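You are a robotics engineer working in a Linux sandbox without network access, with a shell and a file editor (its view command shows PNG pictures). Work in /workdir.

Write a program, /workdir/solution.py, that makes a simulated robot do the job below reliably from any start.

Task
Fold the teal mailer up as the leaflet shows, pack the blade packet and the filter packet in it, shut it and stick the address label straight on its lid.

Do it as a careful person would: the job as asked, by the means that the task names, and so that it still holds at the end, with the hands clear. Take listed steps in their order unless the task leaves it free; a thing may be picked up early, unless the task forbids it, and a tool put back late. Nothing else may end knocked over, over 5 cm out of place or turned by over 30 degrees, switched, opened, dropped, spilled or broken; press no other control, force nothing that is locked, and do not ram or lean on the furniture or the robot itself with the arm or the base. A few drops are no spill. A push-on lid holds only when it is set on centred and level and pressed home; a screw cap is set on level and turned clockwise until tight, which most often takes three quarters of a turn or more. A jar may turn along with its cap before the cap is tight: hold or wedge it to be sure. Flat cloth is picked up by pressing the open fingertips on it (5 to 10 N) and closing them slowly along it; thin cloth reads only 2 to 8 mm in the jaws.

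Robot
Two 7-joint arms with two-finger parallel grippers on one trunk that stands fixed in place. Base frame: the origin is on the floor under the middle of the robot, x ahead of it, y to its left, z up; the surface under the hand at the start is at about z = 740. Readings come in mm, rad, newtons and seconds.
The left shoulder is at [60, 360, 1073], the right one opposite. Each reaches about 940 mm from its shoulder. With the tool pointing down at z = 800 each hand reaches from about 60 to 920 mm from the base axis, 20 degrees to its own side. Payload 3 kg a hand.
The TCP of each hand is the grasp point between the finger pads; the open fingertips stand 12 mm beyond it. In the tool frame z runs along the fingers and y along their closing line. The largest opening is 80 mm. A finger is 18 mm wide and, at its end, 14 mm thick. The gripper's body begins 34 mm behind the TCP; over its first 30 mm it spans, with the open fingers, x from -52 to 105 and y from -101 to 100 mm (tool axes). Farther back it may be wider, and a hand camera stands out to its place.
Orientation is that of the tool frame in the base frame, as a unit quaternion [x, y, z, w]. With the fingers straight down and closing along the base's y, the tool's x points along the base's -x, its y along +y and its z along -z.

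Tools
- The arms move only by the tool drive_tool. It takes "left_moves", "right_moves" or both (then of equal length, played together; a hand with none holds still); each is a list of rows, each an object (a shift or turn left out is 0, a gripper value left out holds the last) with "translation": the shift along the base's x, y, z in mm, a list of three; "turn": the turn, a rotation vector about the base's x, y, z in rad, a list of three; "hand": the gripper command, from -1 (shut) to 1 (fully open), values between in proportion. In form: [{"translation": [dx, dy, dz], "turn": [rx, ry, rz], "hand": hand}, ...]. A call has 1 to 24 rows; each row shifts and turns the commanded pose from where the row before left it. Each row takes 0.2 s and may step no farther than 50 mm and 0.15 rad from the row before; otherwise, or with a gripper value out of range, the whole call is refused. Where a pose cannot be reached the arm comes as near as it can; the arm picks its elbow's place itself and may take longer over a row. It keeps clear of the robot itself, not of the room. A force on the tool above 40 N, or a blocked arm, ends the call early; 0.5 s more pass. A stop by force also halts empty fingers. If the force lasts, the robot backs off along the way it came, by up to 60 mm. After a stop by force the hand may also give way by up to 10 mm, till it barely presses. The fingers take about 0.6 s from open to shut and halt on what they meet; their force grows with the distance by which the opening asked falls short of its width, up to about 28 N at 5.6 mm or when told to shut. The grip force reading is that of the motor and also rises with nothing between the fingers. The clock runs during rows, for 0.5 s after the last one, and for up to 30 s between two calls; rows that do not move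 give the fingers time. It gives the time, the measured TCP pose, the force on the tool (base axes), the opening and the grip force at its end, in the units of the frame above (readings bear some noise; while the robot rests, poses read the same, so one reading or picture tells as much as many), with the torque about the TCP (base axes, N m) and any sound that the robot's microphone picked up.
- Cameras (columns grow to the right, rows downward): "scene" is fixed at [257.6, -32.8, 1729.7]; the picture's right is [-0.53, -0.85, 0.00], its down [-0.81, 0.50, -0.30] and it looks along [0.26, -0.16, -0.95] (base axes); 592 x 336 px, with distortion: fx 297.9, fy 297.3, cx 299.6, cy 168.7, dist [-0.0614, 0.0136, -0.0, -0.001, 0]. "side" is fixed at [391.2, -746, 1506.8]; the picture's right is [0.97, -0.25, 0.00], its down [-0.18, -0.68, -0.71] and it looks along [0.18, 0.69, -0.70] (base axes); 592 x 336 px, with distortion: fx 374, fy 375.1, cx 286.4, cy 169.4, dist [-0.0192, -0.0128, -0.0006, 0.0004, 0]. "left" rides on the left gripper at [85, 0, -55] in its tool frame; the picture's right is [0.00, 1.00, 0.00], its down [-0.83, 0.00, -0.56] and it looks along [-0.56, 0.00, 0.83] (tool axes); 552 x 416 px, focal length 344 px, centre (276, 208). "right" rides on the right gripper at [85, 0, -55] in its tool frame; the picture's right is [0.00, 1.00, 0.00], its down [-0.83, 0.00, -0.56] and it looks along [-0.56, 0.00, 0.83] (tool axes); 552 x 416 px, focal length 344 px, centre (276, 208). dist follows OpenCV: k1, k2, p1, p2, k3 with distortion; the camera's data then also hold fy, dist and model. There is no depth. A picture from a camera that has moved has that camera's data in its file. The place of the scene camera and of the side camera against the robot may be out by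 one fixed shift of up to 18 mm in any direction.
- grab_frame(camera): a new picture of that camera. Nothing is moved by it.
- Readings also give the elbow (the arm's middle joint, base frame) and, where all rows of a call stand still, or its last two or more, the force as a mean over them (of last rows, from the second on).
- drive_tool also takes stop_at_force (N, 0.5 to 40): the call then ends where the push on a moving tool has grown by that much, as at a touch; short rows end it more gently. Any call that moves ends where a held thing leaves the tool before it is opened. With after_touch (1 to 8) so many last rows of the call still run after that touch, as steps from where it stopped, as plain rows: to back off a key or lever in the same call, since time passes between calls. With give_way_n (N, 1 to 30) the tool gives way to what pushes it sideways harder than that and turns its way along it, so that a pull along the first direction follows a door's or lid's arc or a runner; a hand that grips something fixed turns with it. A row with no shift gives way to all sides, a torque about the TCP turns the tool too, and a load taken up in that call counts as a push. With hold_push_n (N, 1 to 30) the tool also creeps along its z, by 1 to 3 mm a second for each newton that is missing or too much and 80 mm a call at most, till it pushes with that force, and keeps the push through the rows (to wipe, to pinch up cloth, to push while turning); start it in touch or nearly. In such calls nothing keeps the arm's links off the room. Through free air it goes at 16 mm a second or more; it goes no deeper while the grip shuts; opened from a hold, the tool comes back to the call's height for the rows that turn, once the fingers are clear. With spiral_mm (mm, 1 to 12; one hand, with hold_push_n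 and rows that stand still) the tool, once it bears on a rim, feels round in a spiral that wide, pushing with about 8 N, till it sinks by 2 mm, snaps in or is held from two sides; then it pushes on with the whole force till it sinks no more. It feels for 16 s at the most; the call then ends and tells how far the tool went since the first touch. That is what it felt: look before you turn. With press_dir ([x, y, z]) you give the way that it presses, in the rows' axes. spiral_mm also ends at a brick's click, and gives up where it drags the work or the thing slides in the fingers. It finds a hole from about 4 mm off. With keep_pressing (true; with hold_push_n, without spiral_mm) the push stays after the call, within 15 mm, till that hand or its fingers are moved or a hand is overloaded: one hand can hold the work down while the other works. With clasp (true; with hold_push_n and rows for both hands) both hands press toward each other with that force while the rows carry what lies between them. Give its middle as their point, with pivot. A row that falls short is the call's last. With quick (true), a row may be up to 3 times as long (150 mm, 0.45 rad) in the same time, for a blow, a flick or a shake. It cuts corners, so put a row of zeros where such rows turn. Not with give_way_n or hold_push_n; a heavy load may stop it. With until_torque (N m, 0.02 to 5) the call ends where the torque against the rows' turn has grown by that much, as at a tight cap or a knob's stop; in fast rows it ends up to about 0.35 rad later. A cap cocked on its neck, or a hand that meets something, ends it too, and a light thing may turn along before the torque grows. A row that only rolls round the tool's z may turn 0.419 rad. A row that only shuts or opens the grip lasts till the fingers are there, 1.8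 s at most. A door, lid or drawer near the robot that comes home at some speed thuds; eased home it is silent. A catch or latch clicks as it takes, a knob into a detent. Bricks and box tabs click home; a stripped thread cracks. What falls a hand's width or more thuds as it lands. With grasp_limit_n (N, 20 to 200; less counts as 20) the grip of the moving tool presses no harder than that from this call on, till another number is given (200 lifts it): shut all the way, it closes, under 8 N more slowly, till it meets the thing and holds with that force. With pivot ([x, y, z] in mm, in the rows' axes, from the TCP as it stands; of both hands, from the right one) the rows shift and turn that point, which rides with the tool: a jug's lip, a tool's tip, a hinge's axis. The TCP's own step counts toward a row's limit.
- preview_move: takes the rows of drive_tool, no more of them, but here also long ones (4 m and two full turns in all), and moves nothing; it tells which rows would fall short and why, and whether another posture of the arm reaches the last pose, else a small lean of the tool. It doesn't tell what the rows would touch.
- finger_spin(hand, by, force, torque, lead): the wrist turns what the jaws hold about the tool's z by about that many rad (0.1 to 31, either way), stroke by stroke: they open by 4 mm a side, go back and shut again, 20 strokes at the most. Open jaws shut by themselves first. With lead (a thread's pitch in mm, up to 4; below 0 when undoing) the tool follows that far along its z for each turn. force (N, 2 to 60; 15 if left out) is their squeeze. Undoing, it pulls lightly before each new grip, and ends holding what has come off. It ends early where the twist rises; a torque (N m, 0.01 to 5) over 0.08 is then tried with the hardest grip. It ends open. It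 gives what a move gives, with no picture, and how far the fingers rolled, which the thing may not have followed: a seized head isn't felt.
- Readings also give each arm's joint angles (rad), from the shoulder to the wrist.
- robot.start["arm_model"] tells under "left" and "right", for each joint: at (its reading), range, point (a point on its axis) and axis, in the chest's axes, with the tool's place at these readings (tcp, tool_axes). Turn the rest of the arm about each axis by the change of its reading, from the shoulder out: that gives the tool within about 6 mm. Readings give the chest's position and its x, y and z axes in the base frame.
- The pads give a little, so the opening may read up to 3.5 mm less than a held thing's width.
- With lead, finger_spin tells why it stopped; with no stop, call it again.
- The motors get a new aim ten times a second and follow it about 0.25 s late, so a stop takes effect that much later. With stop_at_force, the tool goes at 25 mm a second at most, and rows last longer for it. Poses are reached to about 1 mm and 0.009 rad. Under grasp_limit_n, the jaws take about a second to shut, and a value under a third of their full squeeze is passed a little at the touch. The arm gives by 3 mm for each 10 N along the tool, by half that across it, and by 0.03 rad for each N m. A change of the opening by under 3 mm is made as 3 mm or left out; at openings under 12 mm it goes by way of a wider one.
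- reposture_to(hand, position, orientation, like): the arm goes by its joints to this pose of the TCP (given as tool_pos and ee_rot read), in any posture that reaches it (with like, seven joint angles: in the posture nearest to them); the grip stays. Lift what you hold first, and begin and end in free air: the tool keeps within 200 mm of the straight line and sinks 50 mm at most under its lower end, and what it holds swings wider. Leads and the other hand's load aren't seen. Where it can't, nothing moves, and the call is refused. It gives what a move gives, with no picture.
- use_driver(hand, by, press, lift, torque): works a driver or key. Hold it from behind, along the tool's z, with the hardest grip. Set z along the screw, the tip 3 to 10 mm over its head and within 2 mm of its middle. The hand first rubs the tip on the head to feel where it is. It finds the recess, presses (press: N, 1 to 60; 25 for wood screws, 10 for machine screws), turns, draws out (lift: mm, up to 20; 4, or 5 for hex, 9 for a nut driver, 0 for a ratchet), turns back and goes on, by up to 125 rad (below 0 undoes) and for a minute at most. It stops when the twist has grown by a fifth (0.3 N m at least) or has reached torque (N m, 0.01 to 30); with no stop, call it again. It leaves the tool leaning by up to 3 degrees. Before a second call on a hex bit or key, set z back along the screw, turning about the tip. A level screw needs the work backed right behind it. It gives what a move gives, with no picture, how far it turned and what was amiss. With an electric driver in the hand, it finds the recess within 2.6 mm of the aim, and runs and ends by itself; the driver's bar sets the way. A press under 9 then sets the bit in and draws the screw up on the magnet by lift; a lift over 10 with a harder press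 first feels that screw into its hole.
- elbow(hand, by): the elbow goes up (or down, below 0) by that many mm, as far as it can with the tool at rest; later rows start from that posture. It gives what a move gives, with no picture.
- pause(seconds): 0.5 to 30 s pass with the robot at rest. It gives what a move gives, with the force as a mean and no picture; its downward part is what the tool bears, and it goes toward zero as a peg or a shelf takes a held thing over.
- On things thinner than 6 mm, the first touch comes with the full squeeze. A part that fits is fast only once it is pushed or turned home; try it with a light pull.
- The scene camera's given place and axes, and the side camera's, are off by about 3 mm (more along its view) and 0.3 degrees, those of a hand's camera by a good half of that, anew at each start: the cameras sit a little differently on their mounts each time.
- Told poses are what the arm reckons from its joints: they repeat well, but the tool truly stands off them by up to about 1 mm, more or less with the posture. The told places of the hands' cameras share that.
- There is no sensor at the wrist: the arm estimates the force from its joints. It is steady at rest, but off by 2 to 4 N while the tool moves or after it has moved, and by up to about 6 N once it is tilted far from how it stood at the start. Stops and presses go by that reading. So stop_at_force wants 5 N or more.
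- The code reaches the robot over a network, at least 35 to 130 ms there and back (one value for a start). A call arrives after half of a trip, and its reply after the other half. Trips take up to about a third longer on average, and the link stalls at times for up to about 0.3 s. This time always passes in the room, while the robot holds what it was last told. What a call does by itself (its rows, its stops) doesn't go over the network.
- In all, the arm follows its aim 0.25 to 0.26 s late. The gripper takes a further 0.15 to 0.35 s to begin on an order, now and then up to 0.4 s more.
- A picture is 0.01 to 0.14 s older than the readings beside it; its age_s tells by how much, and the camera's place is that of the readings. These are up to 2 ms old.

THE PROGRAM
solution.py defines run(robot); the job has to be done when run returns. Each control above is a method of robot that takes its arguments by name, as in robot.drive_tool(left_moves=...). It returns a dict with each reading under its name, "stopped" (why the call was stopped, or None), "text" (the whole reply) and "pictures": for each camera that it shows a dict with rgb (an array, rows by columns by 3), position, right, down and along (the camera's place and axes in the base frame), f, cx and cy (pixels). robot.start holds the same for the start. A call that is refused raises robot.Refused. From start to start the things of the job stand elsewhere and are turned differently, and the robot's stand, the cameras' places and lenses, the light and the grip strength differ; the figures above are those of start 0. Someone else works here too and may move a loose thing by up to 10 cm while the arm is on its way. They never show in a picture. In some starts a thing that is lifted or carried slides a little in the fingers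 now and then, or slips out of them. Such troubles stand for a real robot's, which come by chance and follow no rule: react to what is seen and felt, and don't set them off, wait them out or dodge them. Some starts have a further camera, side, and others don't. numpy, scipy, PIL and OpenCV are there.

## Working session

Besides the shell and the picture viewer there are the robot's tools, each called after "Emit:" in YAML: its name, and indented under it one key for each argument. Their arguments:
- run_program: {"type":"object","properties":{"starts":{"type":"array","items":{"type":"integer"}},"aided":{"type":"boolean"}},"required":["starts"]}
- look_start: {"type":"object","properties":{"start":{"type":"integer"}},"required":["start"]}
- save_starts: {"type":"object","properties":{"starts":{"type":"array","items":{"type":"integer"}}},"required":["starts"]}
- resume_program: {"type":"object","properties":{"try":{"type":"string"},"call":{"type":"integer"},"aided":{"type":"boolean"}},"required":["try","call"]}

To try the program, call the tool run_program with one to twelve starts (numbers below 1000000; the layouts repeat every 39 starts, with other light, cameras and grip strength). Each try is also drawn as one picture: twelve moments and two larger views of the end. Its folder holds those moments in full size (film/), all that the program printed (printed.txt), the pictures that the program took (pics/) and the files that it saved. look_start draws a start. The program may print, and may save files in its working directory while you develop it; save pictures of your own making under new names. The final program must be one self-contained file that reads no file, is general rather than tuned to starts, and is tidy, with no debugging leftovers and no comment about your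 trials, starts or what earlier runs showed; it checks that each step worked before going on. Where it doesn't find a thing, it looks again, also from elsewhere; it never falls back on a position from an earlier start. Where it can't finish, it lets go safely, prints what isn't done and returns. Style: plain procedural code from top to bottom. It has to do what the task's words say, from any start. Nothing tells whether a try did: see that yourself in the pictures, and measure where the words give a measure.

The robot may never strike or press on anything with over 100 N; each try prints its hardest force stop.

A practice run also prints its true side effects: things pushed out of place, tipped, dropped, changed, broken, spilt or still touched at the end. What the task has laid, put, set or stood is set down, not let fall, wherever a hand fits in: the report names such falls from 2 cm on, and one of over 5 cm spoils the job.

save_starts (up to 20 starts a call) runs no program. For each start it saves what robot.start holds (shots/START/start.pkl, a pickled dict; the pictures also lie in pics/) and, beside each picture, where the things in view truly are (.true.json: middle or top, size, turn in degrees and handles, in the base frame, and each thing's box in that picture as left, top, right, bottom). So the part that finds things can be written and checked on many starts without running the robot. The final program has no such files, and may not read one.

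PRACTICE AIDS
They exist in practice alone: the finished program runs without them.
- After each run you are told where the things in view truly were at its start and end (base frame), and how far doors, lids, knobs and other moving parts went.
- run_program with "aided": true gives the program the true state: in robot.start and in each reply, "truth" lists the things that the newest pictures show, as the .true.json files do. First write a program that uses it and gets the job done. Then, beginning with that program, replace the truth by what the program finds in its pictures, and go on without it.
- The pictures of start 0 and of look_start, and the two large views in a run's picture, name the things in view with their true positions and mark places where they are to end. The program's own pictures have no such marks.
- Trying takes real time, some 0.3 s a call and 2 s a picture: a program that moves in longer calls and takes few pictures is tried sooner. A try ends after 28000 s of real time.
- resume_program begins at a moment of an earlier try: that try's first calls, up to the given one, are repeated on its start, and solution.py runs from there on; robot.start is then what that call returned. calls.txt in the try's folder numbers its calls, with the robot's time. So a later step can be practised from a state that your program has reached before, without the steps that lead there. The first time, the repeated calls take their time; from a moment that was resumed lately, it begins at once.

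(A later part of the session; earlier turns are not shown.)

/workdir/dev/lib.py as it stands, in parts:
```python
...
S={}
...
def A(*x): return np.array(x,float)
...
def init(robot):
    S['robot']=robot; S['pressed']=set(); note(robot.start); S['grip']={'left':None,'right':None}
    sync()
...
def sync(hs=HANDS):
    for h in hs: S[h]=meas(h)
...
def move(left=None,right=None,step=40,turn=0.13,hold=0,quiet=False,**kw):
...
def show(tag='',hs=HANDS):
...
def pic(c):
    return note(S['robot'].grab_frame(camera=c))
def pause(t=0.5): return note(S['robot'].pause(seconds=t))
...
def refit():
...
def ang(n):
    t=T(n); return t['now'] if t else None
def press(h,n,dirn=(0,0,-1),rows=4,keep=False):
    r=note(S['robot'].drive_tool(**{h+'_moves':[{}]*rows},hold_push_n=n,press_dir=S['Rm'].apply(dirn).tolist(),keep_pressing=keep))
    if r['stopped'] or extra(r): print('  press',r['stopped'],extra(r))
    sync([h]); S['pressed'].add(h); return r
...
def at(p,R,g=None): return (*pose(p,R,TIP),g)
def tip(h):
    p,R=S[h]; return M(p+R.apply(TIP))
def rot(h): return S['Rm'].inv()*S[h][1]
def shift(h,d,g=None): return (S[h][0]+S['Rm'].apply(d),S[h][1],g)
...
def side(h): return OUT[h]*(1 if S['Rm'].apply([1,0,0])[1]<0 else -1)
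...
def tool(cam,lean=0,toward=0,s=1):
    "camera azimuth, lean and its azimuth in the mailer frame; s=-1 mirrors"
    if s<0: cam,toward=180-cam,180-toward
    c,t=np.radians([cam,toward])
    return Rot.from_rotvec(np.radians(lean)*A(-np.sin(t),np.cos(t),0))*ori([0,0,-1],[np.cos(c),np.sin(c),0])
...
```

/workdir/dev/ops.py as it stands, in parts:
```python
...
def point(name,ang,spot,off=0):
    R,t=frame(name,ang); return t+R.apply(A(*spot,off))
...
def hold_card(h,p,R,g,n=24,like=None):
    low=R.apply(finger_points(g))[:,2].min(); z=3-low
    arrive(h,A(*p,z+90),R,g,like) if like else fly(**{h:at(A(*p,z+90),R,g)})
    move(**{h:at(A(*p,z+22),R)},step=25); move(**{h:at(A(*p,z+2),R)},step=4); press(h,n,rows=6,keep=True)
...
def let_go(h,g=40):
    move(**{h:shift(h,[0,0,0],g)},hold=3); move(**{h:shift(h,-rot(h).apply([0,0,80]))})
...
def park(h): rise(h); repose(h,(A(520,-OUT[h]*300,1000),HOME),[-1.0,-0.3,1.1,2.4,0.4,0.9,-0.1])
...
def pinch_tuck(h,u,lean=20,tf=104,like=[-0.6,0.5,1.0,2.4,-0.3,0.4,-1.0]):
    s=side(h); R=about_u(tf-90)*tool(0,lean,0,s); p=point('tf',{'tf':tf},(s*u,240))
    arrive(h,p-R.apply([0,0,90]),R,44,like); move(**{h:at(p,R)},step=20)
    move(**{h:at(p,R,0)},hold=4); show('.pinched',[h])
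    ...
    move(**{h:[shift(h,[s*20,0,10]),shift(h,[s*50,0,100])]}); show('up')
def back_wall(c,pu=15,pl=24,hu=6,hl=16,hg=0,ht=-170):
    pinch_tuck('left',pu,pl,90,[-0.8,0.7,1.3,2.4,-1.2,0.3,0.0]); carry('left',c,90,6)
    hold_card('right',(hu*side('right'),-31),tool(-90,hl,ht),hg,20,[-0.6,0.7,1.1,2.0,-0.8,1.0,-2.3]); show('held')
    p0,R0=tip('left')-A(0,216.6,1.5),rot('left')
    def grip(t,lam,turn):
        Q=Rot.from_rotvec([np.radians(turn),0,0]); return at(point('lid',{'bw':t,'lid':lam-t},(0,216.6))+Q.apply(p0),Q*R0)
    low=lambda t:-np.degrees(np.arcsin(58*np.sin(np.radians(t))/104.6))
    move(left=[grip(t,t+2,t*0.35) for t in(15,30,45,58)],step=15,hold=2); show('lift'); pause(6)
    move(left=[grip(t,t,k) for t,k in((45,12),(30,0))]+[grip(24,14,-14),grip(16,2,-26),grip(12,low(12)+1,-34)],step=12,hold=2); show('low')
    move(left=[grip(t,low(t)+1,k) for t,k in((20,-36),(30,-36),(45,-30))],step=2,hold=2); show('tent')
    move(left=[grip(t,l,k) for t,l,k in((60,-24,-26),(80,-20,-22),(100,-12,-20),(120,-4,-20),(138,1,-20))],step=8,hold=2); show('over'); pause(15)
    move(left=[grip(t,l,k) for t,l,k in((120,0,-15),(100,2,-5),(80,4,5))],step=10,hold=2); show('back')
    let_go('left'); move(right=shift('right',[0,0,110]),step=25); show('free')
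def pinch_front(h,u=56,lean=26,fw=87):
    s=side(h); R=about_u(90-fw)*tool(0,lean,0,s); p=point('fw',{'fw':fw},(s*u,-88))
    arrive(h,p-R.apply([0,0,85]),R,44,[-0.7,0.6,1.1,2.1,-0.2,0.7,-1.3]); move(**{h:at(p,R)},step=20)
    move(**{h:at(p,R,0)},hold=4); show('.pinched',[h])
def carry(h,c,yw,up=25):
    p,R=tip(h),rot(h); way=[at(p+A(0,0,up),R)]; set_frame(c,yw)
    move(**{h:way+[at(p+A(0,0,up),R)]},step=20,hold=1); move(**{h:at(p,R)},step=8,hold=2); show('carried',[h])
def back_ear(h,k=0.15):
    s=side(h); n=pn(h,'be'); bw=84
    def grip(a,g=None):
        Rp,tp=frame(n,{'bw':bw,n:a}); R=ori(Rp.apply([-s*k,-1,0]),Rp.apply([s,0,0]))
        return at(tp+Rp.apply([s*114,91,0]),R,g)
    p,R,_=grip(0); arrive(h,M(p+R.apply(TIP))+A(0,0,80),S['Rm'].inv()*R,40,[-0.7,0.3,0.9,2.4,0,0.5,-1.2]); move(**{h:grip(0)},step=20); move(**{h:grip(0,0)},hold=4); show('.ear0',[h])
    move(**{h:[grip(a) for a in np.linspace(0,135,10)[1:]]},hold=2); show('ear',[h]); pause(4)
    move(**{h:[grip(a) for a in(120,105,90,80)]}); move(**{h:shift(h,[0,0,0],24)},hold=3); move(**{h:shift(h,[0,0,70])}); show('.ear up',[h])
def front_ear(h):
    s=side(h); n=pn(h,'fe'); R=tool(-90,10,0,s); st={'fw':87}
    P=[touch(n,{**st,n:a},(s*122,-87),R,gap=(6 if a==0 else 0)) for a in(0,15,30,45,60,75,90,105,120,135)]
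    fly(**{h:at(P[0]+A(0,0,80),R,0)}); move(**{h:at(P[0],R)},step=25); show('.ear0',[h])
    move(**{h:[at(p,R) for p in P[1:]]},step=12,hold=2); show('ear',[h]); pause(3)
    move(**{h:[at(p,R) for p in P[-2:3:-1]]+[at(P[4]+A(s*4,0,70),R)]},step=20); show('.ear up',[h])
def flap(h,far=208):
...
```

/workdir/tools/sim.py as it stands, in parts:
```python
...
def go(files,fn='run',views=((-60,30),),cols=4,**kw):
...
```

Emit:
resume_program:
  try: "030_start31"
  call: 93
  aided: true

```text
start 31: the program ran to its end; ended at 297 s after 17 calls; force stops 0; side effects: spares box is still touched; spares box flap is still touched; picture: runs/031_start31/film.png
truly, at the start (base frame, mm): teal mailer middle [595.0, -122.0, 741.0], turned -90.0 degrees; blade packet middle [574.0, 214.0, 748.0], turned 47.0 degrees; teal mailer inside top [599.0, -122.0, 743.0], turned -90.0 degrees; filter packet middle [721.0, 181.0, 748.0], turned -72.0 degrees; address label middle [614.0, -404.0, 815.0], turned -94.0 degrees; teal mailer right front ear middle [514.0, -231.0, 741.0], turned to -0.0 degrees (shut 90.0, open 0.0); teal mailer right outer wall middle [595.0, -240.0, 741.0], turned to -0.0 degrees (shut 90.0, open 0.0); teal mailer right wall top middle [596.0, -272.0, 741.0], turned to 0.0 degrees (shut 90.0, open 0.0); teal mailer right inner wall middle [596.0, -304.0, 741.0], turned to 0.0 degrees (shut 90.0, open 0.0); teal mailer left inner wall middle [594.0, 59.0, 741.0], turned to 0.0 degrees (shut 90.0, open 0.0); teal mailer front wall middle [512.0, -123.0, 741.0], turned to 0.0 degrees (shut 90.0, open 0.0); teal mailer left wall top middle [594.0, 28.0, 741.0], turned to 0.0 degrees (shut 90.0, open 0.0); label feeder middle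 [659.0, -407.0, 777.0], turned -94.0 degrees; teal mailer left front ear middle [512.0, -14.0, 741.0], turned to -0.0 degrees (shut 90.0, open 0.0); teal mailer right back ear middle [677.0, -230.0, 741.0], turned to 0.0 degrees (shut 90.0, open 0.0); teal mailer left outer wall middle [594.0, -5.0, 741.0], turned to -0.0 degrees (shut 90.0, open 0.0)
truly, at the end (base frame, mm): teal mailer middle [573.0, -60.0, 741.0], turned 90.0 degrees; blade packet middle [574.0, 214.0, 748.0], turned 47.0 degrees; teal mailer inside top [569.0, -60.0, 743.0], turned 90.0 degrees; filter packet middle [720.0, 187.0, 748.0], turned -76.0 degrees; address label middle [614.0, -404.0, 815.0], turned -94.0 degrees; teal mailer tuck flap middle [436.0, -60.0, 808.0], turned to 75.6 degrees (shut 90.0, open 0.0); teal mailer front wall middle [633.0, -60.0, 770.0], turned to 77.9 degrees (shut 90.0, open 0.0); teal mailer lid middle [497.0, -60.0, 787.0], turned to -125.7 degrees (shut 90.0, open 0.0); teal mailer back wall middle [534.0, -60.0, 766.0], turned to 121.6 degrees (shut 90.0, open 0.0); teal mailer right lid wing middle [494.0, 15.0, 808.0], turned to 93.3 degrees (shut 90.0, open 0.0); teal mailer left front ear middle [632.0, -169.0, 768.0], turned to -0.2 degrees (shut 90.0, open 0.0); teal mailer left outer wall middle [573.0, -178.0, 742.0], turned to 0.8 degrees (shut 90.0, open 0.0); teal mailer left lid wing middle [494.0, -135.0, 808.0], turned to 95.5 degrees (shut 90.0, open 0.0); teal mailer left back ear middle [533.0, -169.0, 765.0], turned to -0.1 degrees (shut 90.0, open 0.0); teal mailer right front ear middle [632.0, 48.0, 769.0], turned to 0.2 degrees (shut 90.0, open 0.0); teal mailer right outer wall middle [573.0, 57.0, 742.0], turned to 0.8 degrees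 (shut 90.0, open 0.0)
truly, parts that move: teal mailer right front ear turns from 90 (shut) to 0 (open) degrees: -0 at the start, -0 to 0.2 on the way, 0.2 at the end; teal mailer right outer wall turns from 90 (shut) to 0 (open) degrees: -0 at the start, -0 to 2.5 on the way, 0.8 at the end; teal mailer right wall top turns from 90 (shut) to 0 (open) degrees: 0 at the start, 0 to 1 on the way, 1 at the end; teal mailer right inner wall turns from 90 (shut) to 0 (open) degrees: 0 at the start, 0 to 1.1 on the way, 1 at the end; teal mailer left inner wall turns from 90 (shut) to 0 (open) degrees: 0 at the start, 0 to 0.1 on the way, 0.1 at the end; teal mailer front wall turns from 90 (shut) to 0 (open) degrees: 0 at the start, 0 to 78.1 on the way, 77.9 at the end; teal mailer left wall top turns from 90 (shut) to 0 (open) degrees: 0 at the start, 0 to 0.2 on the way, 0.1 at the end; teal mailer left front ear turns from 90 (shut) to 0 (open) degrees: -0 at the start, -0.2 to -0 on the way, -0.2 at the end
19.4] g0.0 | box[0, 0, 2] y90.0 t0 | fw=78 llw=96 lid=-12 rlw=93 tf=95
276.8 lam -18 | l tip[15.1, 216.1, -6.3] F[3.1, -0.5, 2.9] g2.6 | r tip[-7.7, -31.7, 5.0] F[0.5, 3.4, 19.6] g0.0 | box[0, 0, 2] y90.0 t0 | fw=78 llw=96 lid=-16 rlw=93 tf=97
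278.6 lam -25 | l tip[15.1, 213.1, -19.4] F[1.2, -0.6, 3.1] g2.6 | r tip[-7.6, -31.8, 5.1] F[0.8, 3.1, 19.6] g0.0 | box[0, 0, 2] y90.0 t0 | fw=78 llw=96 lid=-24 rlw=93 tf=100
280.4 lam -32 | l tip[15.0, 208.7, -30.9] F[1.0, -1.4, 4.2] g2.6 | r tip[-7.6, -31.9, 5.1] F[1.3, 2.6, 19.3] g0.0 | box[0, 0, 2] y90.0 t0 | fw=78 llw=96 lid=-30 rlw=93 tf=102
282.2 lam -40 | l tip[15.1, 201.9, -43.7] F[-0.6, 0.8, 5.0] g2.6 | r tip[-7.6, -31.9, 5.2] F[1.6, 0.8, 19.1] g0.0 | box[0, 0, 2] y90.0 t0 | fw=78 llw=96 lid=-39 rlw=93 tf=106
284.0 lam -48 | l tip[15.1, 194.2, -55.0] F[2.3, 1.0, 3.6] g2.6 | r tip[-7.5, -31.9, 5.2] F[1.4, 0.8, 19.0] g0.0 | box[0, 0, 2] y90.0 t0 | fw=78 llw=96 lid=-46 rlw=93 tf=109
285.6 t 10 | l tip[15.2, 202.3, -38.3] F[1.2, 4.8, -2.2] g2.6 | r tip[-7.7, -33.0, 4.8] F[1.2, -0.9, 19.1] g0.0 | box[0, -1, 1] y90.0 t0 | bw=3 fw=78 llw=96 lid=-41 rlw=93 tf=105
  SHORT left [-0.   4.3 -0.7] 0.019 []
287.2 t 20 | l tip[15.3, 204.4, -22.2] F[2.0, 7.2, -3.5] g2.6 | r tip[-7.4, -34.1, 5.6] F[1.1, -2.9, 19.2] g0.0 | box[0, -2, 4] y90.0 t2 | bw=5 fw=78 llw=96 lid=-41 rlw=93 tf=104
  SHORT left [ 0.   4.8 -1.1] 0.022 []
289.0 t 40 | l tip[15.3, 200.4, 4.0] F[1.6, 9.3, -4.1] g2.6 | r tip[-7.5, -35.1, 7.7] F[1.7, -5.4, 20.5] g0.0 | box[0, -3, 9] y90.0 t9 | bw=10 fw=78 llw=96 lid=-51 rlw=93 tf=104
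  SHORT left [ 0.   4.6 -0.8] 0.019 []
290.8 t 60 | l tip[15.3, 190.0, 26.8] F[2.6, 8.6, -3.1] g2.6 | r tip[-7.7, -36.3, 12.0] F[2.1, -9.5, 19.7] g0.0 | box[0, -5, 17] y90.0 t17 | bw=14 fw=78 llw=96 lid=-65 rlw=93 tf=106
292.4 t 80 | l tip[15.2, 174.4, 43.8] F[2.4, 7.4, -4.1] g2.6 | r tip[-7.5, -37.2, 14.1] F[0.4, -9.3, 19.2] g0.0 | box[0, -7, 21] y90.0 t21 | bw=26 fw=78 llw=96 lid=-84 rlw=93 tf=108
294.1 t 100 | l tip[15.0, 157.2, 59.2] F[1.6, 5.3, -0.2] g2.6 | r tip[-7.6, -34.6, 5.4] F[2.8, -4.9, 13.4] g0.0 | box[0, -2, 1] y90.0 t0 | bw=93 fw=78 llw=96 lid=-106 rlw=93 tf=84
295.7 t 120 | l tip[15.0, 140.3, 66.7] F[0.5, 5.2, 1.3] g2.6 | r tip[-7.9, -34.6, 4.7] F[1.9, -3.1, 18.7] g0.0 | box[0, -3, 1] y90.0 t0 | bw=113 fw=78 llw=96 lid=-119 rlw=93 tf=78
297.1 t 130 | l tip[14.9, 132.6, 66.2] F[2.2, 5.4, 2.0] g2.6 | r tip[-7.9, -34.6, 4.7] F[2.1, -3.2, 18.7] g0.0 | box[0, -3, 1] y90.0 t0 | bw=122 fw=78 llw=96 lid=-126 rlw=93 tf=76
```

```bash
cd /workdir; python3 - <<'E'
s=open('dev/ops.py').read()
a=s.index("def back_wall("); b=s.index("def pinch_front")
s=s[:a]+'''def back_wall(edge,y,d=35,hv=-16):
    pinch_tuck('left',15,22,96,[-0.8,0.7,1.3,2.4,-1.2,0.3,0.0]); carry('left',(edge+112+d,y),90,6)
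    hold_card('right',(6*side('right'),hv),tool(-90,16,-170),0,20,[-0.6,0.7,1.1,2.0,-0.8,1.0,-2.3]); show('held')
    p0,R0=tip('left')-A(0,216.6,1.5),rot('left')
    def grip(t,lam,turn):
        Q=Rot.from_rotvec([np.radians(turn),0,0]); return at(point('lid',{'bw':t,'lid':lam-t},(0,216.6))+Q.apply(p0),Q*R0)
    def cam(t): return -np.degrees(np.arctan2(58*np.sin(np.radians(t)),58+d-58*np.cos(np.radians(t))))
    move(left=[grip(t,cam(t),k) for t,k in((4,-4),(8,-8),(12,-12),(16,-15),(20,-17))],step=2,hold_push_n=7,press_dir=[0,0,-1],quiet=True); sync(['left']); show('seesaw')
    move(left=[grip(t,l,k) for t,l,k in((30,-30,-20),(45,-30,-22),(60,-27,-24))],step=4,hold=1); show('tent')
    move(left=[grip(t,l,k) for t,l,k in((80,-21,-24),(100,-12,-24),(120,-4,-24),(140,1,-24))],step=8,hold=2); show('over'); pause(15)
    move(left=[grip(t,l,k) for t,l,k in((120,0,-15),(100,2,-5),(80,4,0))],step=10,hold=2); show('back')
    let_go('left'); move(right=shift('right',[0,0,110]),step=25); show('free')
'''+s[b:]
open('dev/ops.py','w').write(s)
E
cat > /tmp/t.py <<'E'
import sys; sys.path.insert(0,'/workdir/tools')
from post import *
e,de=int(sys.argv[1]),int(sys.argv[2])
def f(G,rb):
    globals().update({k:v for k,v in G.items() if k not in('PAN','H','P')})
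    S['q']=0
    init(rb); refit(); park('left'); park('right'); back_wall(e+de,-60)
rb=go(['dev/lib.py','dev/ops.py'],fn=f,c=(e+238,-60),yaw=90,edge=e,rest={'fw':80,'tf':102,'llw':93,'rlw':93},views=((170,10),),cols=4)
E
(python3 /tmp/t.py 465 10 > /tmp/o1) & python3 /tmp/t.py 340 -10 > /tmp/o2; wait; cat /tmp/o1 /tmp/o2 | cut -c1-210
```

```text
9.7 .pinched | l tip[15.0, 214.1, 24.8] F[-0.0, -0.2, 0.1] g2.7 | box[0, 0, 2] y90.0 t0 | fw=80 llw=93 rlw=93 tf=96
        F/l:45 F/r:28 Lf+/tf:28 Lf-/tf:28 
12.7 carried | l tip[15.0, 214.2, 24.7] F[0.0, 0.1, -0.3] g2.7 | box[0, 0, 2] y90.0 t0 | fw=80 llw=93 rlw=93 tf=96
        F/l:18 Lf+/tf:28 Lf-/tf:28 
21.3 held | l tip[15.0, 214.2, 24.7] F[0.0, 0.1, -0.2] g2.7 | r tip[-6.0, -16.0, 6.9] F[0.2, 0.2, 20.0] g0.0 | box[0, 0, 2] y90.0 t0 | fw=80 llw=93 rlw=93 tf=96
        F/l:0 F/r:43 Lf+/tf:28 Lf-/tf:28 Rf+/base:20 
26.5 seesaw | l tip[15.1, 209.3, 1.0] F[0.7, 17.3, 6.1] g2.8 | r tip[-6.1, -15.9, 9.7] F[-0.2, 0.4, 20.4] g0.0 | box[0, 1, 6] y90.0 t4 | bw=9 fw=80 llw=93 lid=-38 rlw=93 tf=106
        F/l:21 F/r:21 Lf+/tf:28 Lf-/tf:37 Rf+/base:21 
29.4 tent | l tip[15.0, 181.5, 25.1] F[0.9, 7.2, -1.9] g2.8 | r tip[-6.1, -16.3, 6.9] F[-0.3, -1.2, 20.0] g0.0 | box[0, 0, 2] y89.9 t0 | bw=61 fw=80 llw=93 lid=-89 rlw=93 tf=100
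        F/l:22 F/r:20 Lf+/tf:24 Lf-/tf:37 Rf+/base:21 
32.5 over | l tip[16.5, 123.4, 61.0] F[8.8, 27.9, -3.9] g13.9 | r tip[-6.6, -20.0, 7.7] F[-2.5, -23.1, 19.8] g0.0 | box[-1, -4, 3] y88.7 t1 | bw=110 fw=80 llw=93 lid=-123 rlw=93 tf=110
        F/l:40 F/r:31 Lf+/tf:25 Lf-/tf:51 Rblock/bw:24 Rf+/base:24 !arms=(69.0, 'l7.12/l5.1')
35.2 back | l tip[15.0, 163.0, 88.0] F[0.8, 1.4, -0.2] g2.8 | r tip[-6.3, -17.4, 6.9] F[-1.4, -7.4, 20.0] g0.0 | box[-1, -3, 2] y89.2 t0 | bw=80 fw=80 llw=93 lid=-76 rlw=93 tf=92
        F/l:29 F/r:31 Lf+/tf:27 Lf-/tf:45 Rblock/bw:20 Rf+/base:22 !arms=(60.0, 'l7.12/l5.1')
38.9 free | l tip[44.8, 154.9, 161.8] F[-0.0, 0.0, -0.0] g40.0 | r tip[-6.0, -16.0, 113.3] F[0.0, -0.0, -0.0] g0.0 | box[-1, -3, 2] y89.2 t0 | bw=60 fw=80 llw=93 lid=-77 rlw=93 tf=102
        F/l:43 F/r:24 Lf+/tf:23 Lf-/tf:24 Rf+/base:20 !arms=(62.0, 'l7.12/l5.1')
calls 21 time 39 cpu 7
9.7 .pinched | l tip[15.0, 214.1, 24.8] F[-0.0, -0.2, 0.1] g2.7 | box[0, 0, 2] y90.0 t0 | fw=80 llw=93 rlw=93 tf=96
        F/l:63 F/r:28 Lf+/tf:28 Lf-/tf:28 
12.9 carried | l tip[15.0, 214.2, 24.7] F[0.0, 0.1, -0.3] g2.7 | box[0, 0, 2] y90.0 t0 | fw=80 llw=93 rlw=93 tf=96
        F/l:18 Lf+/tf:28 Lf-/tf:28 
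21.3 held | l tip[15.0, 214.2, 24.7] F[-0.0, 0.0, -0.2] g2.7 | r tip[-6.0, -16.0, 6.9] F[0.2, 0.2, 20.0] g0.0 | box[0, 0, 2] y90.0 t0 | fw=80 llw=93 rlw=93 tf=96
        F/l:0 F/r:43 Lf+/tf:28 Lf-/tf:28 Rf+/base:20 
28.4 seesaw | l tip[15.1, 207.1, -15.4] F[0.3, 6.0, 5.3] g2.7 | r tip[-6.1, -15.2, 8.6] F[-0.0, 4.3, 20.1] g0.0 | box[0, 2, 4] y90.0 t3 | bw=6 fw=80 llw=93 lid=-40 rlw=93 tf=110
        F/l:12 F/r:21 Lf+/tf:31 Lf-/tf:33 Rf+/base:20 
31.7 tent | l tip[15.1, 183.7, 25.2] F[0.9, 7.2, -1.9] g2.8 | r tip[-6.1, -16.4, 6.9] F[-0.4, -1.8, 20.0] g0.0 | box[0, 0, 2] y89.9 t0 | bw=59 fw=80 llw=93 lid=-87 rlw=93 tf=100
        F/l:16 F/r:20 Lf+/tf:24 Lf-/tf:34 Rf+/base:21 
  SHORT left [ 1.4  3.7 -1.6] 0.024 []
34.8 over | l tip[16.5, 125.3, 61.2] F[8.2, 26.2, -3.5] g12.6 | r tip[-6.5, -19.6, 7.6] F[-2.1, -21.0, 19.9] g0.0 | box[-1, -3, 3] y88.8 t1 | bw=110 fw=80 llw=93 lid=-123 rlw=93 tf=108
        F/l:39 F/r:29 Lf+/tf:25 Lf-/tf:50 Rblock/bw:22 Rf+/base:24 
37.5 back | l tip[15.1, 165.1, 88.2] F[0.8, 1.1, -0.3] g2.8 | r tip[-6.3, -17.4, 6.9] F[-1.3, -7.2, 20.0] g0.0 | box[-1, -3, 2] y89.2 t0 | bw=78 fw=80 llw=93 lid=-74 rlw=93 tf=92
        F/l:28 F/r:29 Lf+/tf:27 Lf-/tf:43 Rblock/bw:18 Rf+/base:22 
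41.2 free | l tip[44.9, 157.1, 162.0] F[-0.0, 0.0, -0.0] g40.0 | r tip[-6.0, -16.0, 113.3] F[0.0, -0.0, -0.0] g0.0 | box[-1, -2, 2] y89.2 t0 | bw=60 fw=80 llw=93 lid=-77 rlw=93 tf=102
        F/l:43 F/r:24 Lf+/tf:10 Lf-/tf:11 Rf+/base:20 
calls 21 time 41 cpu 7
```

```bash
cd /workdir; sed -i 's/d=35,hv=-16/d=35,hv=-31/; s/tool(-90,16,-170),0,20,/tool(-90,18,-175),0,22,/' dev/ops.py; (python3 /tmp/t.py 465 10 > /tmp/o1) & python3 /tmp/t.py 340 -10 > /tmp/o2; wait; cat /tmp/o1 /tmp/o2 | cut -c1-210 | grep -A1 'seesaw\|tent\|over\|back\|free'
```

```text
26.9 seesaw | l tip[15.1, 208.8, 0.1] F[0.7, 14.8, 6.2] g2.8 | r tip[-6.1, -30.9, 10.1] F[-0.1, 0.2, 22.2] g0.0 | box[0, 1, 7] y90.0 t6 | bw=5 fw=80 llw=93 lid=-38 rlw=93 tf=106
        F/l:19 F/r:23 Lf+/tf:29 Lf-/tf:36 Rf+/base:23 
29.6 tent | l tip[15.0, 182.0, 24.9] F[0.9, 7.1, -2.9] g2.8 | r tip[-6.2, -31.7, 12.3] F[-0.5, -3.9, 19.6] g0.0 | box[0, 0, 11] y89.9 t10 | bw=40 fw=80 llw=93 lid=-86 rlw=93 tf=108
        F/l:20 F/r:25 Lf+/tf:24 Lf-/tf:36 Rf+/base:26 
32.7 over | l tip[15.6, 121.8, 61.8] F[3.7, 16.9, 0.3] g3.2 | r tip[-6.2, -31.8, 7.6] F[-0.4, -4.5, 22.0] g0.0 | box[0, -1, 3] y89.6 t1 | bw=135 fw=80 lbe=-7 llw=93 lid=-138 rbe=-7 rlw=93 tf=76
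        F/l:23 F/r:23 Lf+/tf:25 Lf-/tf:37 Rf+/base:24 !arms=(76.0, 'l7.12/l5.1')
35.4 back | l tip[15.1, 163.1, 87.9] F[1.5, -0.2, -0.5] g2.7 | r tip[-6.2, -31.4, 7.2] F[-0.4, -2.0, 22.0] g0.0 | box[0, -1, 2] y89.7 t0 | bw=82 fw=80 llw=93 lid=-79 rlw=93 tf=92
        F/l:17 F/r:23 Lf+/tf:28 Lf-/tf:36 Rf+/base:22 !arms=(67.0, 'l7.12/l5.1')
39.1 free | l tip[44.8, 155.4, 161.8] F[-0.0, 0.0, -0.0] g40.0 | r tip[-6.0, -31.0, 113.2] F[0.0, -0.0, -0.0] g0.0 | box[0, -1, 2] y89.7 t0 | bw=76 fw=80 llw=93 lid=-88 rlw=93 tf=102
        F/l:43 F/r:24 Lf+/tf:28 Lf-/tf:28 Rf+/base:22 !arms=(70.0, 'l7.12/l5.1')
--
28.6 seesaw | l tip[15.1, 207.0, -15.7] F[0.3, 5.7, 5.3] g2.7 | r tip[-6.1, -30.2, 8.6] F[-0.0, 4.0, 22.1] g0.0 | box[0, 2, 5] y90.0 t3 | bw=4 fw=80 llw=93 lid=-39 rlw=93 tf=110
        F/l:11 F/r:23 Lf+/tf:31 Lf-/tf:32 Rf+/base:23 
31.9 tent | l tip[15.1, 183.7, 25.2] F[0.7, 7.2, -2.0] g2.8 | r tip[-6.1, -31.4, 7.5] F[-0.4, -1.8, 22.0] g0.0 | box[0, 0, 2] y89.9 t1 | bw=57 fw=80 llw=93 lid=-87 rlw=93 tf=101
        F/l:15 F/r:24 Lf+/tf:25 Lf-/tf:34 Rf+/base:25 
35.0 over | l tip[15.4, 123.3, 61.9] F[2.3, 15.6, 0.3] g2.9 | r tip[-6.1, -31.8, 7.5] F[-0.3, -4.2, 22.0] g0.0 | box[0, 0, 3] y89.7 t1 | bw=134 fw=80 lbe=-6 llw=93 lid=-138 rbe=-6 rlw=93 tf=76
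        F/l:21 F/r:23 Lf+/tf:25 Lf-/tf:36 Rf+/base:23 
37.7 back | l tip[15.1, 164.8, 88.1] F[1.1, -0.3, -0.6] g2.7 | r tip[-6.1, -31.4, 7.2] F[-0.3, -1.9, 22.0] g0.0 | box[0, 0, 2] y89.8 t0 | bw=81 fw=80 llw=93 lid=-77 rlw=93 tf=92
        F/l:16 F/r:22 Lf+/tf:28 Lf-/tf:35 Rf+/base:22 
41.4 free | l tip[44.9, 157.1, 162.0] F[-0.0, 0.0, -0.0] g40.0 | r tip[-6.0, -31.0, 113.2] F[0.0, -0.0, -0.0] g0.0 | box[0, 0, 2] y89.8 t0 | bw=75 fw=80 llw=93 lid=-87 rlw=93 tf=102
        F/l:43 F/r:24 Lf+/tf:28 Lf-/tf:28 Rf+/base:22 
```

```bash
cd /workdir; sed -i 's/(120,-4,-24),(140,1,-24)/(120,-4,-24),(138,1,-24)/' dev/ops.py; cat > dev/d.py <<'E'
def run(robot):
    init(robot); pic('scene'); refit(); edge=465; S["q"]=0
    park('left'); park('right')
    back_wall(edge,-60); park('left'); park('right'); pic('side'); refit()
    if ang('back wall')<55: show('bad'); return
    pinch_front('right'); carry('right',(570,-90),90,8); press('right',10,keep=True); show('held')
    back_ear('left'); front_ear('left'); flap('left'); let_go('right')
    park('left'); park('right');  pic('side'); refit(); pinch_front('left'); carry('left',(570,0),90); press('left',10,keep=True); back_ear('right'); front_ear('right'); flap('right',88); let_go('left')
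    park('left'); park('right'); pic('side'); pic('scene'); show('end')
E
tools/mk dev/d.py
```

```text
(no output)
```

Emit:
resume_program:
  try: "027_start31"
  call: 77
  aided: true

```text
start 31: the program crashed; ended at 311 s after 29 calls; force stops 0; side effects: none; picture: runs/032_start31/film.png
truly, at the start (base frame, mm): teal mailer middle [595.0, -122.0, 741.0], turned -90.0 degrees; blade packet middle [574.0, 214.0, 748.0], turned 47.0 degrees; teal mailer inside top [599.0, -122.0, 743.0], turned -90.0 degrees; filter packet middle [721.0, 181.0, 748.0], turned -72.0 degrees; address label middle [614.0, -404.0, 815.0], turned -94.0 degrees; teal mailer right front ear middle [514.0, -231.0, 741.0], turned to -0.0 degrees (shut 90.0, open 0.0); teal mailer right outer wall middle [595.0, -240.0, 741.0], turned to -0.0 degrees (shut 90.0, open 0.0); teal mailer right wall top middle [596.0, -272.0, 741.0], turned to 0.0 degrees (shut 90.0, open 0.0); teal mailer right inner wall middle [596.0, -304.0, 741.0], turned to 0.0 degrees (shut 90.0, open 0.0); teal mailer left inner wall middle [594.0, 59.0, 741.0], turned to 0.0 degrees (shut 90.0, open 0.0); teal mailer front wall middle [512.0, -123.0, 741.0], turned to 0.0 degrees (shut 90.0, open 0.0); teal mailer left wall top middle [594.0, 28.0, 741.0], turned to 0.0 degrees (shut 90.0, open 0.0); label feeder middle [659.0, -407.0, 777.0], turned -94.0 degrees; teal mailer left front ear middle [512.0, -14.0, 741.0], turned to -0.0 degrees (shut 90.0, open 0.0); teal mailer right back ear middle [677.0, -230.0, 741.0], turned to 0.0 degrees (shut 90.0, open 0.0); teal mailer left outer wall middle [594.0, -5.0, 741.0], turned to -0.0 degrees (shut 90.0, open 0.0)
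truly, at the end (base frame, mm): teal mailer middle [615.0, -60.0, 741.0], turned 90.0 degrees; blade packet middle [574.0, 214.0, 748.0], turned 47.0 degrees; teal mailer inside top [611.0, -60.0, 743.0], turned 90.0 degrees; filter packet middle [720.0, 186.0, 748.0], turned -75.0 degrees; address label middle [614.0, -404.0, 815.0], turned -94.0 degrees; teal mailer left lid wing middle [489.0, -136.0, 813.0], turned to 95.5 degrees (shut 90.0, open 0.0); teal mailer left back ear middle [553.0, -169.0, 768.0], turned to -1.4 degrees (shut 90.0, open 0.0); red charging lead middle [603.0, 355.0, 743.0]; teal mailer left inner wall middle [615.0, -242.0, 742.0], turned to 0.0 degrees (shut 90.0, open 0.0); label feeder middle [659.0, -407.0, 777.0], turned -94.0 degrees; teal mailer left wall top middle [615.0, -210.0, 742.0], turned to 0.1 degrees (shut 90.0, open 0.0); teal mailer left outer wall middle [615.0, -178.0, 742.0], turned to 0.0 degrees (shut 90.0, open 0.0); teal mailer left front ear middle [675.0, -169.0, 769.0], turned to -0.2 degrees (shut 90.0, open 0.0); teal mailer tuck flap middle [438.0, -61.0, 812.0], turned to 91.8 degrees (shut 90.0, open 0.0); red charging lead middle [603.0, 463.0, 743.0]; teal mailer lid middle [492.0, -61.0, 792.0], turned to -79.0 degrees (shut 90.0, open 0.0)
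truly, parts that move: teal mailer right front ear turns from 90 (shut) to 0 (open) degrees: -0 at the start, -0 to 0.2 on the way, 0.2 at the end; teal mailer right outer wall turns from 90 (shut) to 0 (open) degrees: -0 at the start, -0 to 1.1 on the way, 0 at the end; teal mailer right wall top turns from 90 (shut) to 0 (open) degrees: 0 at the start, 0 to 1 on the way, 1 at the end; teal mailer right inner wall turns from 90 (shut) to 0 (open) degrees: 0 at the start, 0 to 0 on the way, 0 at the end; teal mailer left inner wall turns from 90 (shut) to 0 (open) degrees: 0 at the start, 0 to 0.1 on the way, 0 at the end; teal mailer front wall turns from 90 (shut) to 0 (open) degrees: 0 at the start, 0 to 78.1 on the way, 78 at the end; teal mailer left wall top turns from 90 (shut) to 0 (open) degrees: 0 at the start, 0 to 0.2 on the way, 0.1 at the end; teal mailer left front ear turns from 90 (shut) to 0 (open) degrees: -0 at the start, -0.2 to -0 on the way, -0.2 at the end
256.6 .pinched | l tip[15.2, 214.1, 24.5] F[0.5, -1.2, 2.7] g2.6 | box[-1, 0, 2] y89.0 t0 | fw=78 llw=96 rlw=93 tf=96
260.0 carried | l tip[15.6, 214.4, 24.6] F[1.1, -0.7, 2.3] g2.6 | box[0, 1, 2] y90.0 t0 | fw=78 llw=96 rlw=93 tf=96
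270.0 held | l tip[15.8, 214.3, 24.9] F[0.8, -1.6, -0.6] g2.6 | r tip[-6.3, -31.3, 4.9] F[0.2, 7.3, 23.1] g0.0 | box[0, 1, 1] y90.0 t0 | fw=78 llw=96 rlw=93 tf=96
274.2 seesaw | l tip[15.1, 211.9, 1.5] F[3.9, 9.6, 2.5] g2.6 | r tip[-6.1, -32.5, 6.2] F[0.4, 2.3, 23.0] g0.0 | box[0, -1, 5] y90.0 t4 | bw=3 fw=78 llw=96 lid=-27 rlw=93 tf=102
277.2 tent | l tip[15.4, 182.2, 25.2] F[0.9, 6.7, -3.1] g2.6 | r tip[-6.2, -35.1, 5.8] F[3.3, -5.8, 19.3] g0.0 | box[0, -3, 3] y90.0 t2 | bw=53 fw=78 llw=96 lid=-83 rlw=93 tf=102
280.4 over | l tip[15.3, 121.1, 63.6] F[3.4, 8.9, 1.7] g2.6 | r tip[-6.3, -35.0, 4.9] F[2.8, -5.2, 22.2] g0.0 | box[0, -3, 1] y90.0 t0 | bw=135 fw=78 llw=96 lid=-136 rlw=93 tf=74
  SHORT left [ 0.7 -4.8 -1. ] 0.015 []
298.2 back | l tip[15.8, 161.1, 88.2] F[-2.1, -1.7, 0.4] g2.6 | r tip[-6.2, -34.6, 4.9] F[3.1, -3.9, 22.6] g0.0 | box[0, -3, 1] y90.0 t0 | bw=82 fw=78 llw=96 lid=-78 rlw=93 tf=92
  SHORT left [ 0.2 -5.8 -0.7] 0.013 []
  SHORT left [ 0.8 -5.4 -1. ] 0.014 []
302.7 free | l tip[45.6, 152.2, 161.5] F[0.4, 0.9, -0.3] g39.6 | r tip[-6.4, -30.1, 103.5] F[0.0, -1.9, -2.8] g0.0 | box[0, -3, 1] y90.0 t0 | bw=73 fw=78 llw=96 lid=-79 rlw=93 tf=92
  SHORT left [ 0.7 -5.7 -0.8] 0.013 []
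Traceback (most recent call last):
  File "solution.py", line 313, in run
    if ang('back wall')<55: show('bad'); return
       ^^^^^^^^^^^^^^^^^^^
TypeError: '<' not supported between instances of 'NoneType' and 'int'
```

```bash
cd /workdir; cat > tools/pr <<'E'
#!/bin/bash
# print the last run's output, short
d=$(ls -d /workdir/runs/*/ | tail -1); [ -n "$1" ] && d=$(ls -d /workdir/runs/$1*/)
sed 's/ q\[[^]]*\] \[[^]]*\]//; s/\.[0-9]\([],]\)/\1/g; s/, / /g; s/ tip//g' $d/printed.txt | cut -c1-200
E
chmod +x tools/pr; tools/pr | head -48
```

```text
256.6 .pinched | l[15 214 24] F[0 -1 2] g2.6 | box[-1 0 2] y89.0 t0 | fw=78 llw=96 rlw=93 tf=96
260.0 carried | l[15 214 24] F[1 -0 2] g2.6 | box[0 1 2] y90.0 t0 | fw=78 llw=96 rlw=93 tf=96
270.0 held | l[15 214 24] F[0 -1 -0] g2.6 | r[-6 -31 4] F[0 7 23] g0.0 | box[0 1 1] y90.0 t0 | fw=78 llw=96 rlw=93 tf=96
274.2 seesaw | l[15 211 1] F[3 9 2] g2.6 | r[-6 -32 6] F[0 2 23] g0.0 | box[0 -1 5] y90.0 t4 | bw=3 fw=78 llw=96 lid=-27 rlw=93 tf=102
277.2 tent | l[15 182 25] F[0 6 -3] g2.6 | r[-6 -35 5] F[3 -5 19] g0.0 | box[0 -3 3] y90.0 t2 | bw=53 fw=78 llw=96 lid=-83 rlw=93 tf=102
280.4 over | l[15 121 63] F[3 8 1] g2.6 | r[-6 -35 4] F[2 -5 22] g0.0 | box[0 -3 1] y90.0 t0 | bw=135 fw=78 llw=96 lid=-136 rlw=93 tf=74
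  SHORT left [ 0.7 -4.8 -1. ] 0.015 []
298.2 back | l[15 161 88] F[-2 -1 0] g2.6 | r[-6 -34 4] F[3 -3 22] g0.0 | box[0 -3 1] y90.0 t0 | bw=82 fw=78 llw=96 lid=-78 rlw=93 tf=92
  SHORT left [ 0.2 -5.8 -0] 0.013 []
  SHORT left [ 0.8 -5.4 -1. ] 0.014 []
302.7 free | l[45 152 161] F[0 0 -0] g39.6 | r[-6 -30 103] F[0 -1 -2] g0.0 | box[0 -3 1] y90.0 t0 | bw=73 fw=78 llw=96 lid=-79 rlw=93 tf=92
  SHORT left [ 0.7 -5.7 -0] 0.013 []
Traceback (most recent call last):
  File "solution.py" line 313 in run
    if ang('back wall')<55: show('bad'); return
       ^^^^^^^^^^^^^^^^^^^
TypeError: '<' not supported between instances of 'NoneType' and 'int'
```

```bash
cd /workdir; tail -3 runs/032_start31/calls.txt; sed -i "s/sync(\['left'\]); show('seesaw')/sync(['left']); S['pressed'].add('left'); show('seesaw')/" dev/ops.py; cat > dev/d.py <<'E'
def run(robot):
    init(robot); pic('scene'); refit(); edge=465; S["q"]=0
    pinch_front('right'); carry('right',(570,-90),90,8); press('right',10,keep=True); show('held')
    back_ear('left'); front_ear('left'); flap('left'); let_go('right')
    park('left'); park('right');  pic('scene'); refit(); pinch_front('left'); carry('left',(570,0),90); press('left',10,keep=True); back_ear('right'); front_ear('right'); flap('right',88); let_go('left')
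    park('left'); park('right'); pic('side'); pic('scene'); show('end')
E
tools/mk dev/d.py
```

```text
104 307.1 s drive_tool
105 311.0 s reposture_to
106 311.1 s grab_frame
```

Emit:
resume_program:
  try: "032_start31"
  call: 106
  aided: true

```text
start 31: the program ran to its end; ended at 410 s after 53 calls; force stops 2, the hardest at 50 N; side effects: none; picture: runs/033_start31/film.png
truly, at the start (base frame, mm): teal mailer middle [595.0, -122.0, 741.0], turned -90.0 degrees; blade packet middle [574.0, 214.0, 748.0], turned 47.0 degrees; teal mailer inside top [599.0, -122.0, 743.0], turned -90.0 degrees; filter packet middle [721.0, 181.0, 748.0], turned -72.0 degrees; address label middle [614.0, -404.0, 815.0], turned -94.0 degrees; teal mailer right front ear middle [514.0, -231.0, 741.0], turned to -0.0 degrees (shut 90.0, open 0.0); teal mailer right outer wall middle [595.0, -240.0, 741.0], turned to -0.0 degrees (shut 90.0, open 0.0); teal mailer right wall top middle [596.0, -272.0, 741.0], turned to 0.0 degrees (shut 90.0, open 0.0); teal mailer right inner wall middle [596.0, -304.0, 741.0], turned to 0.0 degrees (shut 90.0, open 0.0); teal mailer left inner wall middle [594.0, 59.0, 741.0], turned to 0.0 degrees (shut 90.0, open 0.0); teal mailer front wall middle [512.0, -123.0, 741.0], turned to 0.0 degrees (shut 90.0, open 0.0); teal mailer left wall top middle [594.0, 28.0, 741.0], turned to 0.0 degrees (shut 90.0, open 0.0); label feeder middle [659.0, -407.0, 777.0], turned -94.0 degrees; teal mailer left front ear middle [512.0, -14.0, 741.0], turned to -0.0 degrees (shut 90.0, open 0.0); teal mailer right back ear middle [677.0, -230.0, 741.0], turned to 0.0 degrees (shut 90.0, open 0.0); teal mailer left outer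 wall middle [594.0, -5.0, 741.0], turned to -0.0 degrees (shut 90.0, open 0.0)
truly, at the end (base frame, mm): teal mailer middle [577.0, -74.0, 741.0], turned 91.0 degrees; blade packet middle [575.0, 174.0, 748.0], turned 47.0 degrees; teal mailer inside top [573.0, -74.0, 743.0], turned 91.0 degrees; filter packet middle [720.0, 186.0, 748.0], turned -75.0 degrees; address label middle [614.0, -404.0, 815.0], turned -94.0 degrees; teal mailer front wall middle [636.0, -74.0, 770.0], turned to 79.7 degrees (shut 90.0, open 0.0); teal mailer right front ear middle [612.0, 16.0, 773.0], turned to 78.3 degrees (shut 90.0, open 0.0); teal mailer right inner wall middle [576.0, 28.0, 809.0], turned to 68.0 degrees (shut 90.0, open 0.0); teal mailer right outer wall middle [576.0, 32.0, 764.0], turned to 50.8 degrees (shut 90.0, open 0.0); teal mailer back wall middle [514.0, -75.0, 770.0], turned to 73.8 degrees (shut 90.0, open 0.0); teal mailer left front ear middle [636.0, -182.0, 769.0], turned to -0.1 degrees (shut 90.0, open 0.0); teal mailer left outer wall middle [578.0, -192.0, 742.0], turned to 0.2 degrees (shut 90.0, open 0.0); teal mailer lid middle [454.0, -75.0, 793.0], turned to -78.4 degrees (shut 90.0, open 0.0); teal mailer right lid wing middle [451.0, 0.0, 814.0], turned to 92.9 degrees (shut 90.0, open 0.0); teal mailer left back ear middle [515.0, -184.0, 768.0], turned to -1.1 degrees (shut 90.0, open 0.0); teal mailer left wall top middle [578.0, -224.0, 742.0], turned to 1.0 degrees (shut 90.0, open 0.0)
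truly, parts that move: teal mailer right front ear turns from 90 (shut) to 0 (open) degrees: -0 at the start, -0 to 133.1 on the way, 78.3 at the end; teal mailer right outer wall turns from 90 (shut) to 0 (open) degrees: -0 at the start, -0 to 90.3 on the way, 50.8 at the end; teal mailer right wall top turns from 90 (shut) to 0 (open) degrees: 0 at the start, 0 to 60 on the way, 29.2 at the end; teal mailer right inner wall turns from 90 (shut) to 0 (open) degrees: 0 at the start, 0 to 114 on the way, 68 at the end; teal mailer left inner wall turns from 90 (shut) to 0 (open) degrees: 0 at the start, 0 to 3.9 on the way, 1.2 at the end; teal mailer front wall turns from 90 (shut) to 0 (open) degrees: 0 at the start, 0 to 87.1 on the way, 79.7 at the end; teal mailer left wall top turns from 90 (shut) to 0 (open) degrees: 0 at the start, 0 to 4.8 on the way, 1 at the end; teal mailer left front ear turns from 90 (shut) to 0 (open) degrees: -0 at the start, -0.2 to -0 on the way, -0.1 at the end
[3.2, 0.0, 9.0] g0.0 | r tip[-67.8, -55.9, 63.2] F[1.8, -1.5, -0.7] g2.9 | box[-6, 0, 39] y90.0 t14 | bw=72 fw=82 lwt=5 rbe=78 rfe=75
366.9 .down | l tip[190.8, -9.7, 46.5] F[1.5, -0.5, 8.6] g0.0 | r tip[-55.1, -56.2, 34.1] F[2.0, 1.1, 8.2] g2.9 | box[0, 0, 2] y90.0 t0 | bw=71 fw=86 rbe=78 rfe=75 riw=8 row=24 rwt=8
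369.9 raised | l tip[102.3, -8.4, 103.5] F[1.3, -0.5, -0.3] g0.0 | r tip[-55.1, -57.3, 34.0] F[4.8, 1.0, 7.0] g2.9 | box[0, -1, 2] y90.0 t0 | bw=70 fw=86 rbe=88 rfe=89 riw=6 row=86 rwt=6
372.3 over | l tip[77.1, -8.7, 67.9] F[0.5, -1.7, 2.6] g41.8 | r tip[-55.1, -57.4, 34.0] F[2.6, 1.4, 9.3] g2.9 | box[0, -1, 1] y90.0 t0 | bw=70 fw=86 rbe=99 rfe=90 riw=25 row=90 rwt=60
  SHORT left [-4.1 -1.  12. ] 0.016 []
374.7 down | l tip[77.7, -9.1, 40.0] F[-1.2, 4.2, 25.7] g26.6 | r tip[-54.8, -57.1, 34.0] F[4.0, 0.4, 8.5] g2.9 | box[0, -1, 1] y90.0 t0 | bw=70 fw=87 rbe=89 rfe=89 riw=101 row=89 rwt=41
  SHORT left [-5.1 -1.7 15. ] 0.019 []
376.3 .a | l tip[76.7, -9.8, 36.0] F[-1.4, 1.6, 30.9] g27.4 | box[0, -1, 1] y90.0 t0 | bw=70 fw=87 rbe=89 rfe=89 riw=107 row=89 rwt=38
  SHORT left [-4.4 -2.  14.7] 0.016 []
377.7 .b | l tip[77.4, -10.1, 34.7] F[-0.3, 0.8, 29.8] g25.4 | box[0, -1, 1] y90.0 t0 | bw=70 fw=87 rbe=89 rfe=89 riw=112 row=90 rwt=36
  SHORT left [-6.5 -2.  14.2] 0.019 []
379.6 .c | l tip[77.8, -10.1, 34.2] F[-4.3, 2.0, 28.8] g24.5 | box[0, -1, 1] y90.0 t0 | bw=70 fw=87 rbe=89 rfe=90 riw=114 row=90 rwt=36
  SHORT left [-5.9 -1.8 14.1] 0.021 []
382.9 .d | l tip[78.9, -9.5, 33.9] F[-9.6, -4.3, 11.3] g24.2 | box[1, -1, 1] y90.0 t0 | bw=71 fw=87 rbe=89 rfe=90 riw=114 row=90 rwt=36
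385.7 .e | l tip[79.1, -9.5, 33.8] F[-5.6, -0.6, 20.1] g24.0 | box[1, -1, 1] y90.0 t0 | bw=72 fw=87 rbe=89 rfe=90 riw=114 row=90 rwt=36
389.0 shut | l tip[79.0, -10.2, 33.8] F[4.7, 3.4, 20.0] g23.8 | box[1, -1, 1] y90.0 t0 | bw=72 fw=87 rbe=89 rfe=89 riw=114 row=90 rwt=37
  STOP stopped in row 2 (left hand): the held thing left the tool; the comman
391.9 off | l tip[79.9, -9.3, 109.2] F[0.3, -0.6, -0.7] g22.1 | r tip[-54.9, -57.2, 34.5] F[3.6, 1.0, 5.5] g2.9 | box[2, -2, 4] y90.0 t2 | bw=70 fw=87 rbe=78 rfe=84 riw=68 row=51 rwt=29
  STOP stopped in row 5 (left hand): the force on the tool passed its limit a
  STOP stopped in row 2 (left hand): the force on the tool passed its limit a
409.6 abort | l tip[47.9, -59.2, 61.3] F[3.2, -0.6, 1.0] g36.2 | r tip[-211.6, 51.8, 248.2] F[1.0, -1.2, -0.1] g39.8 | box[14, -5, 1] y91.0 t0 | bw=74 fw=80 lid=-78 rfe=79 riw=68 rlw=93 row=51
```

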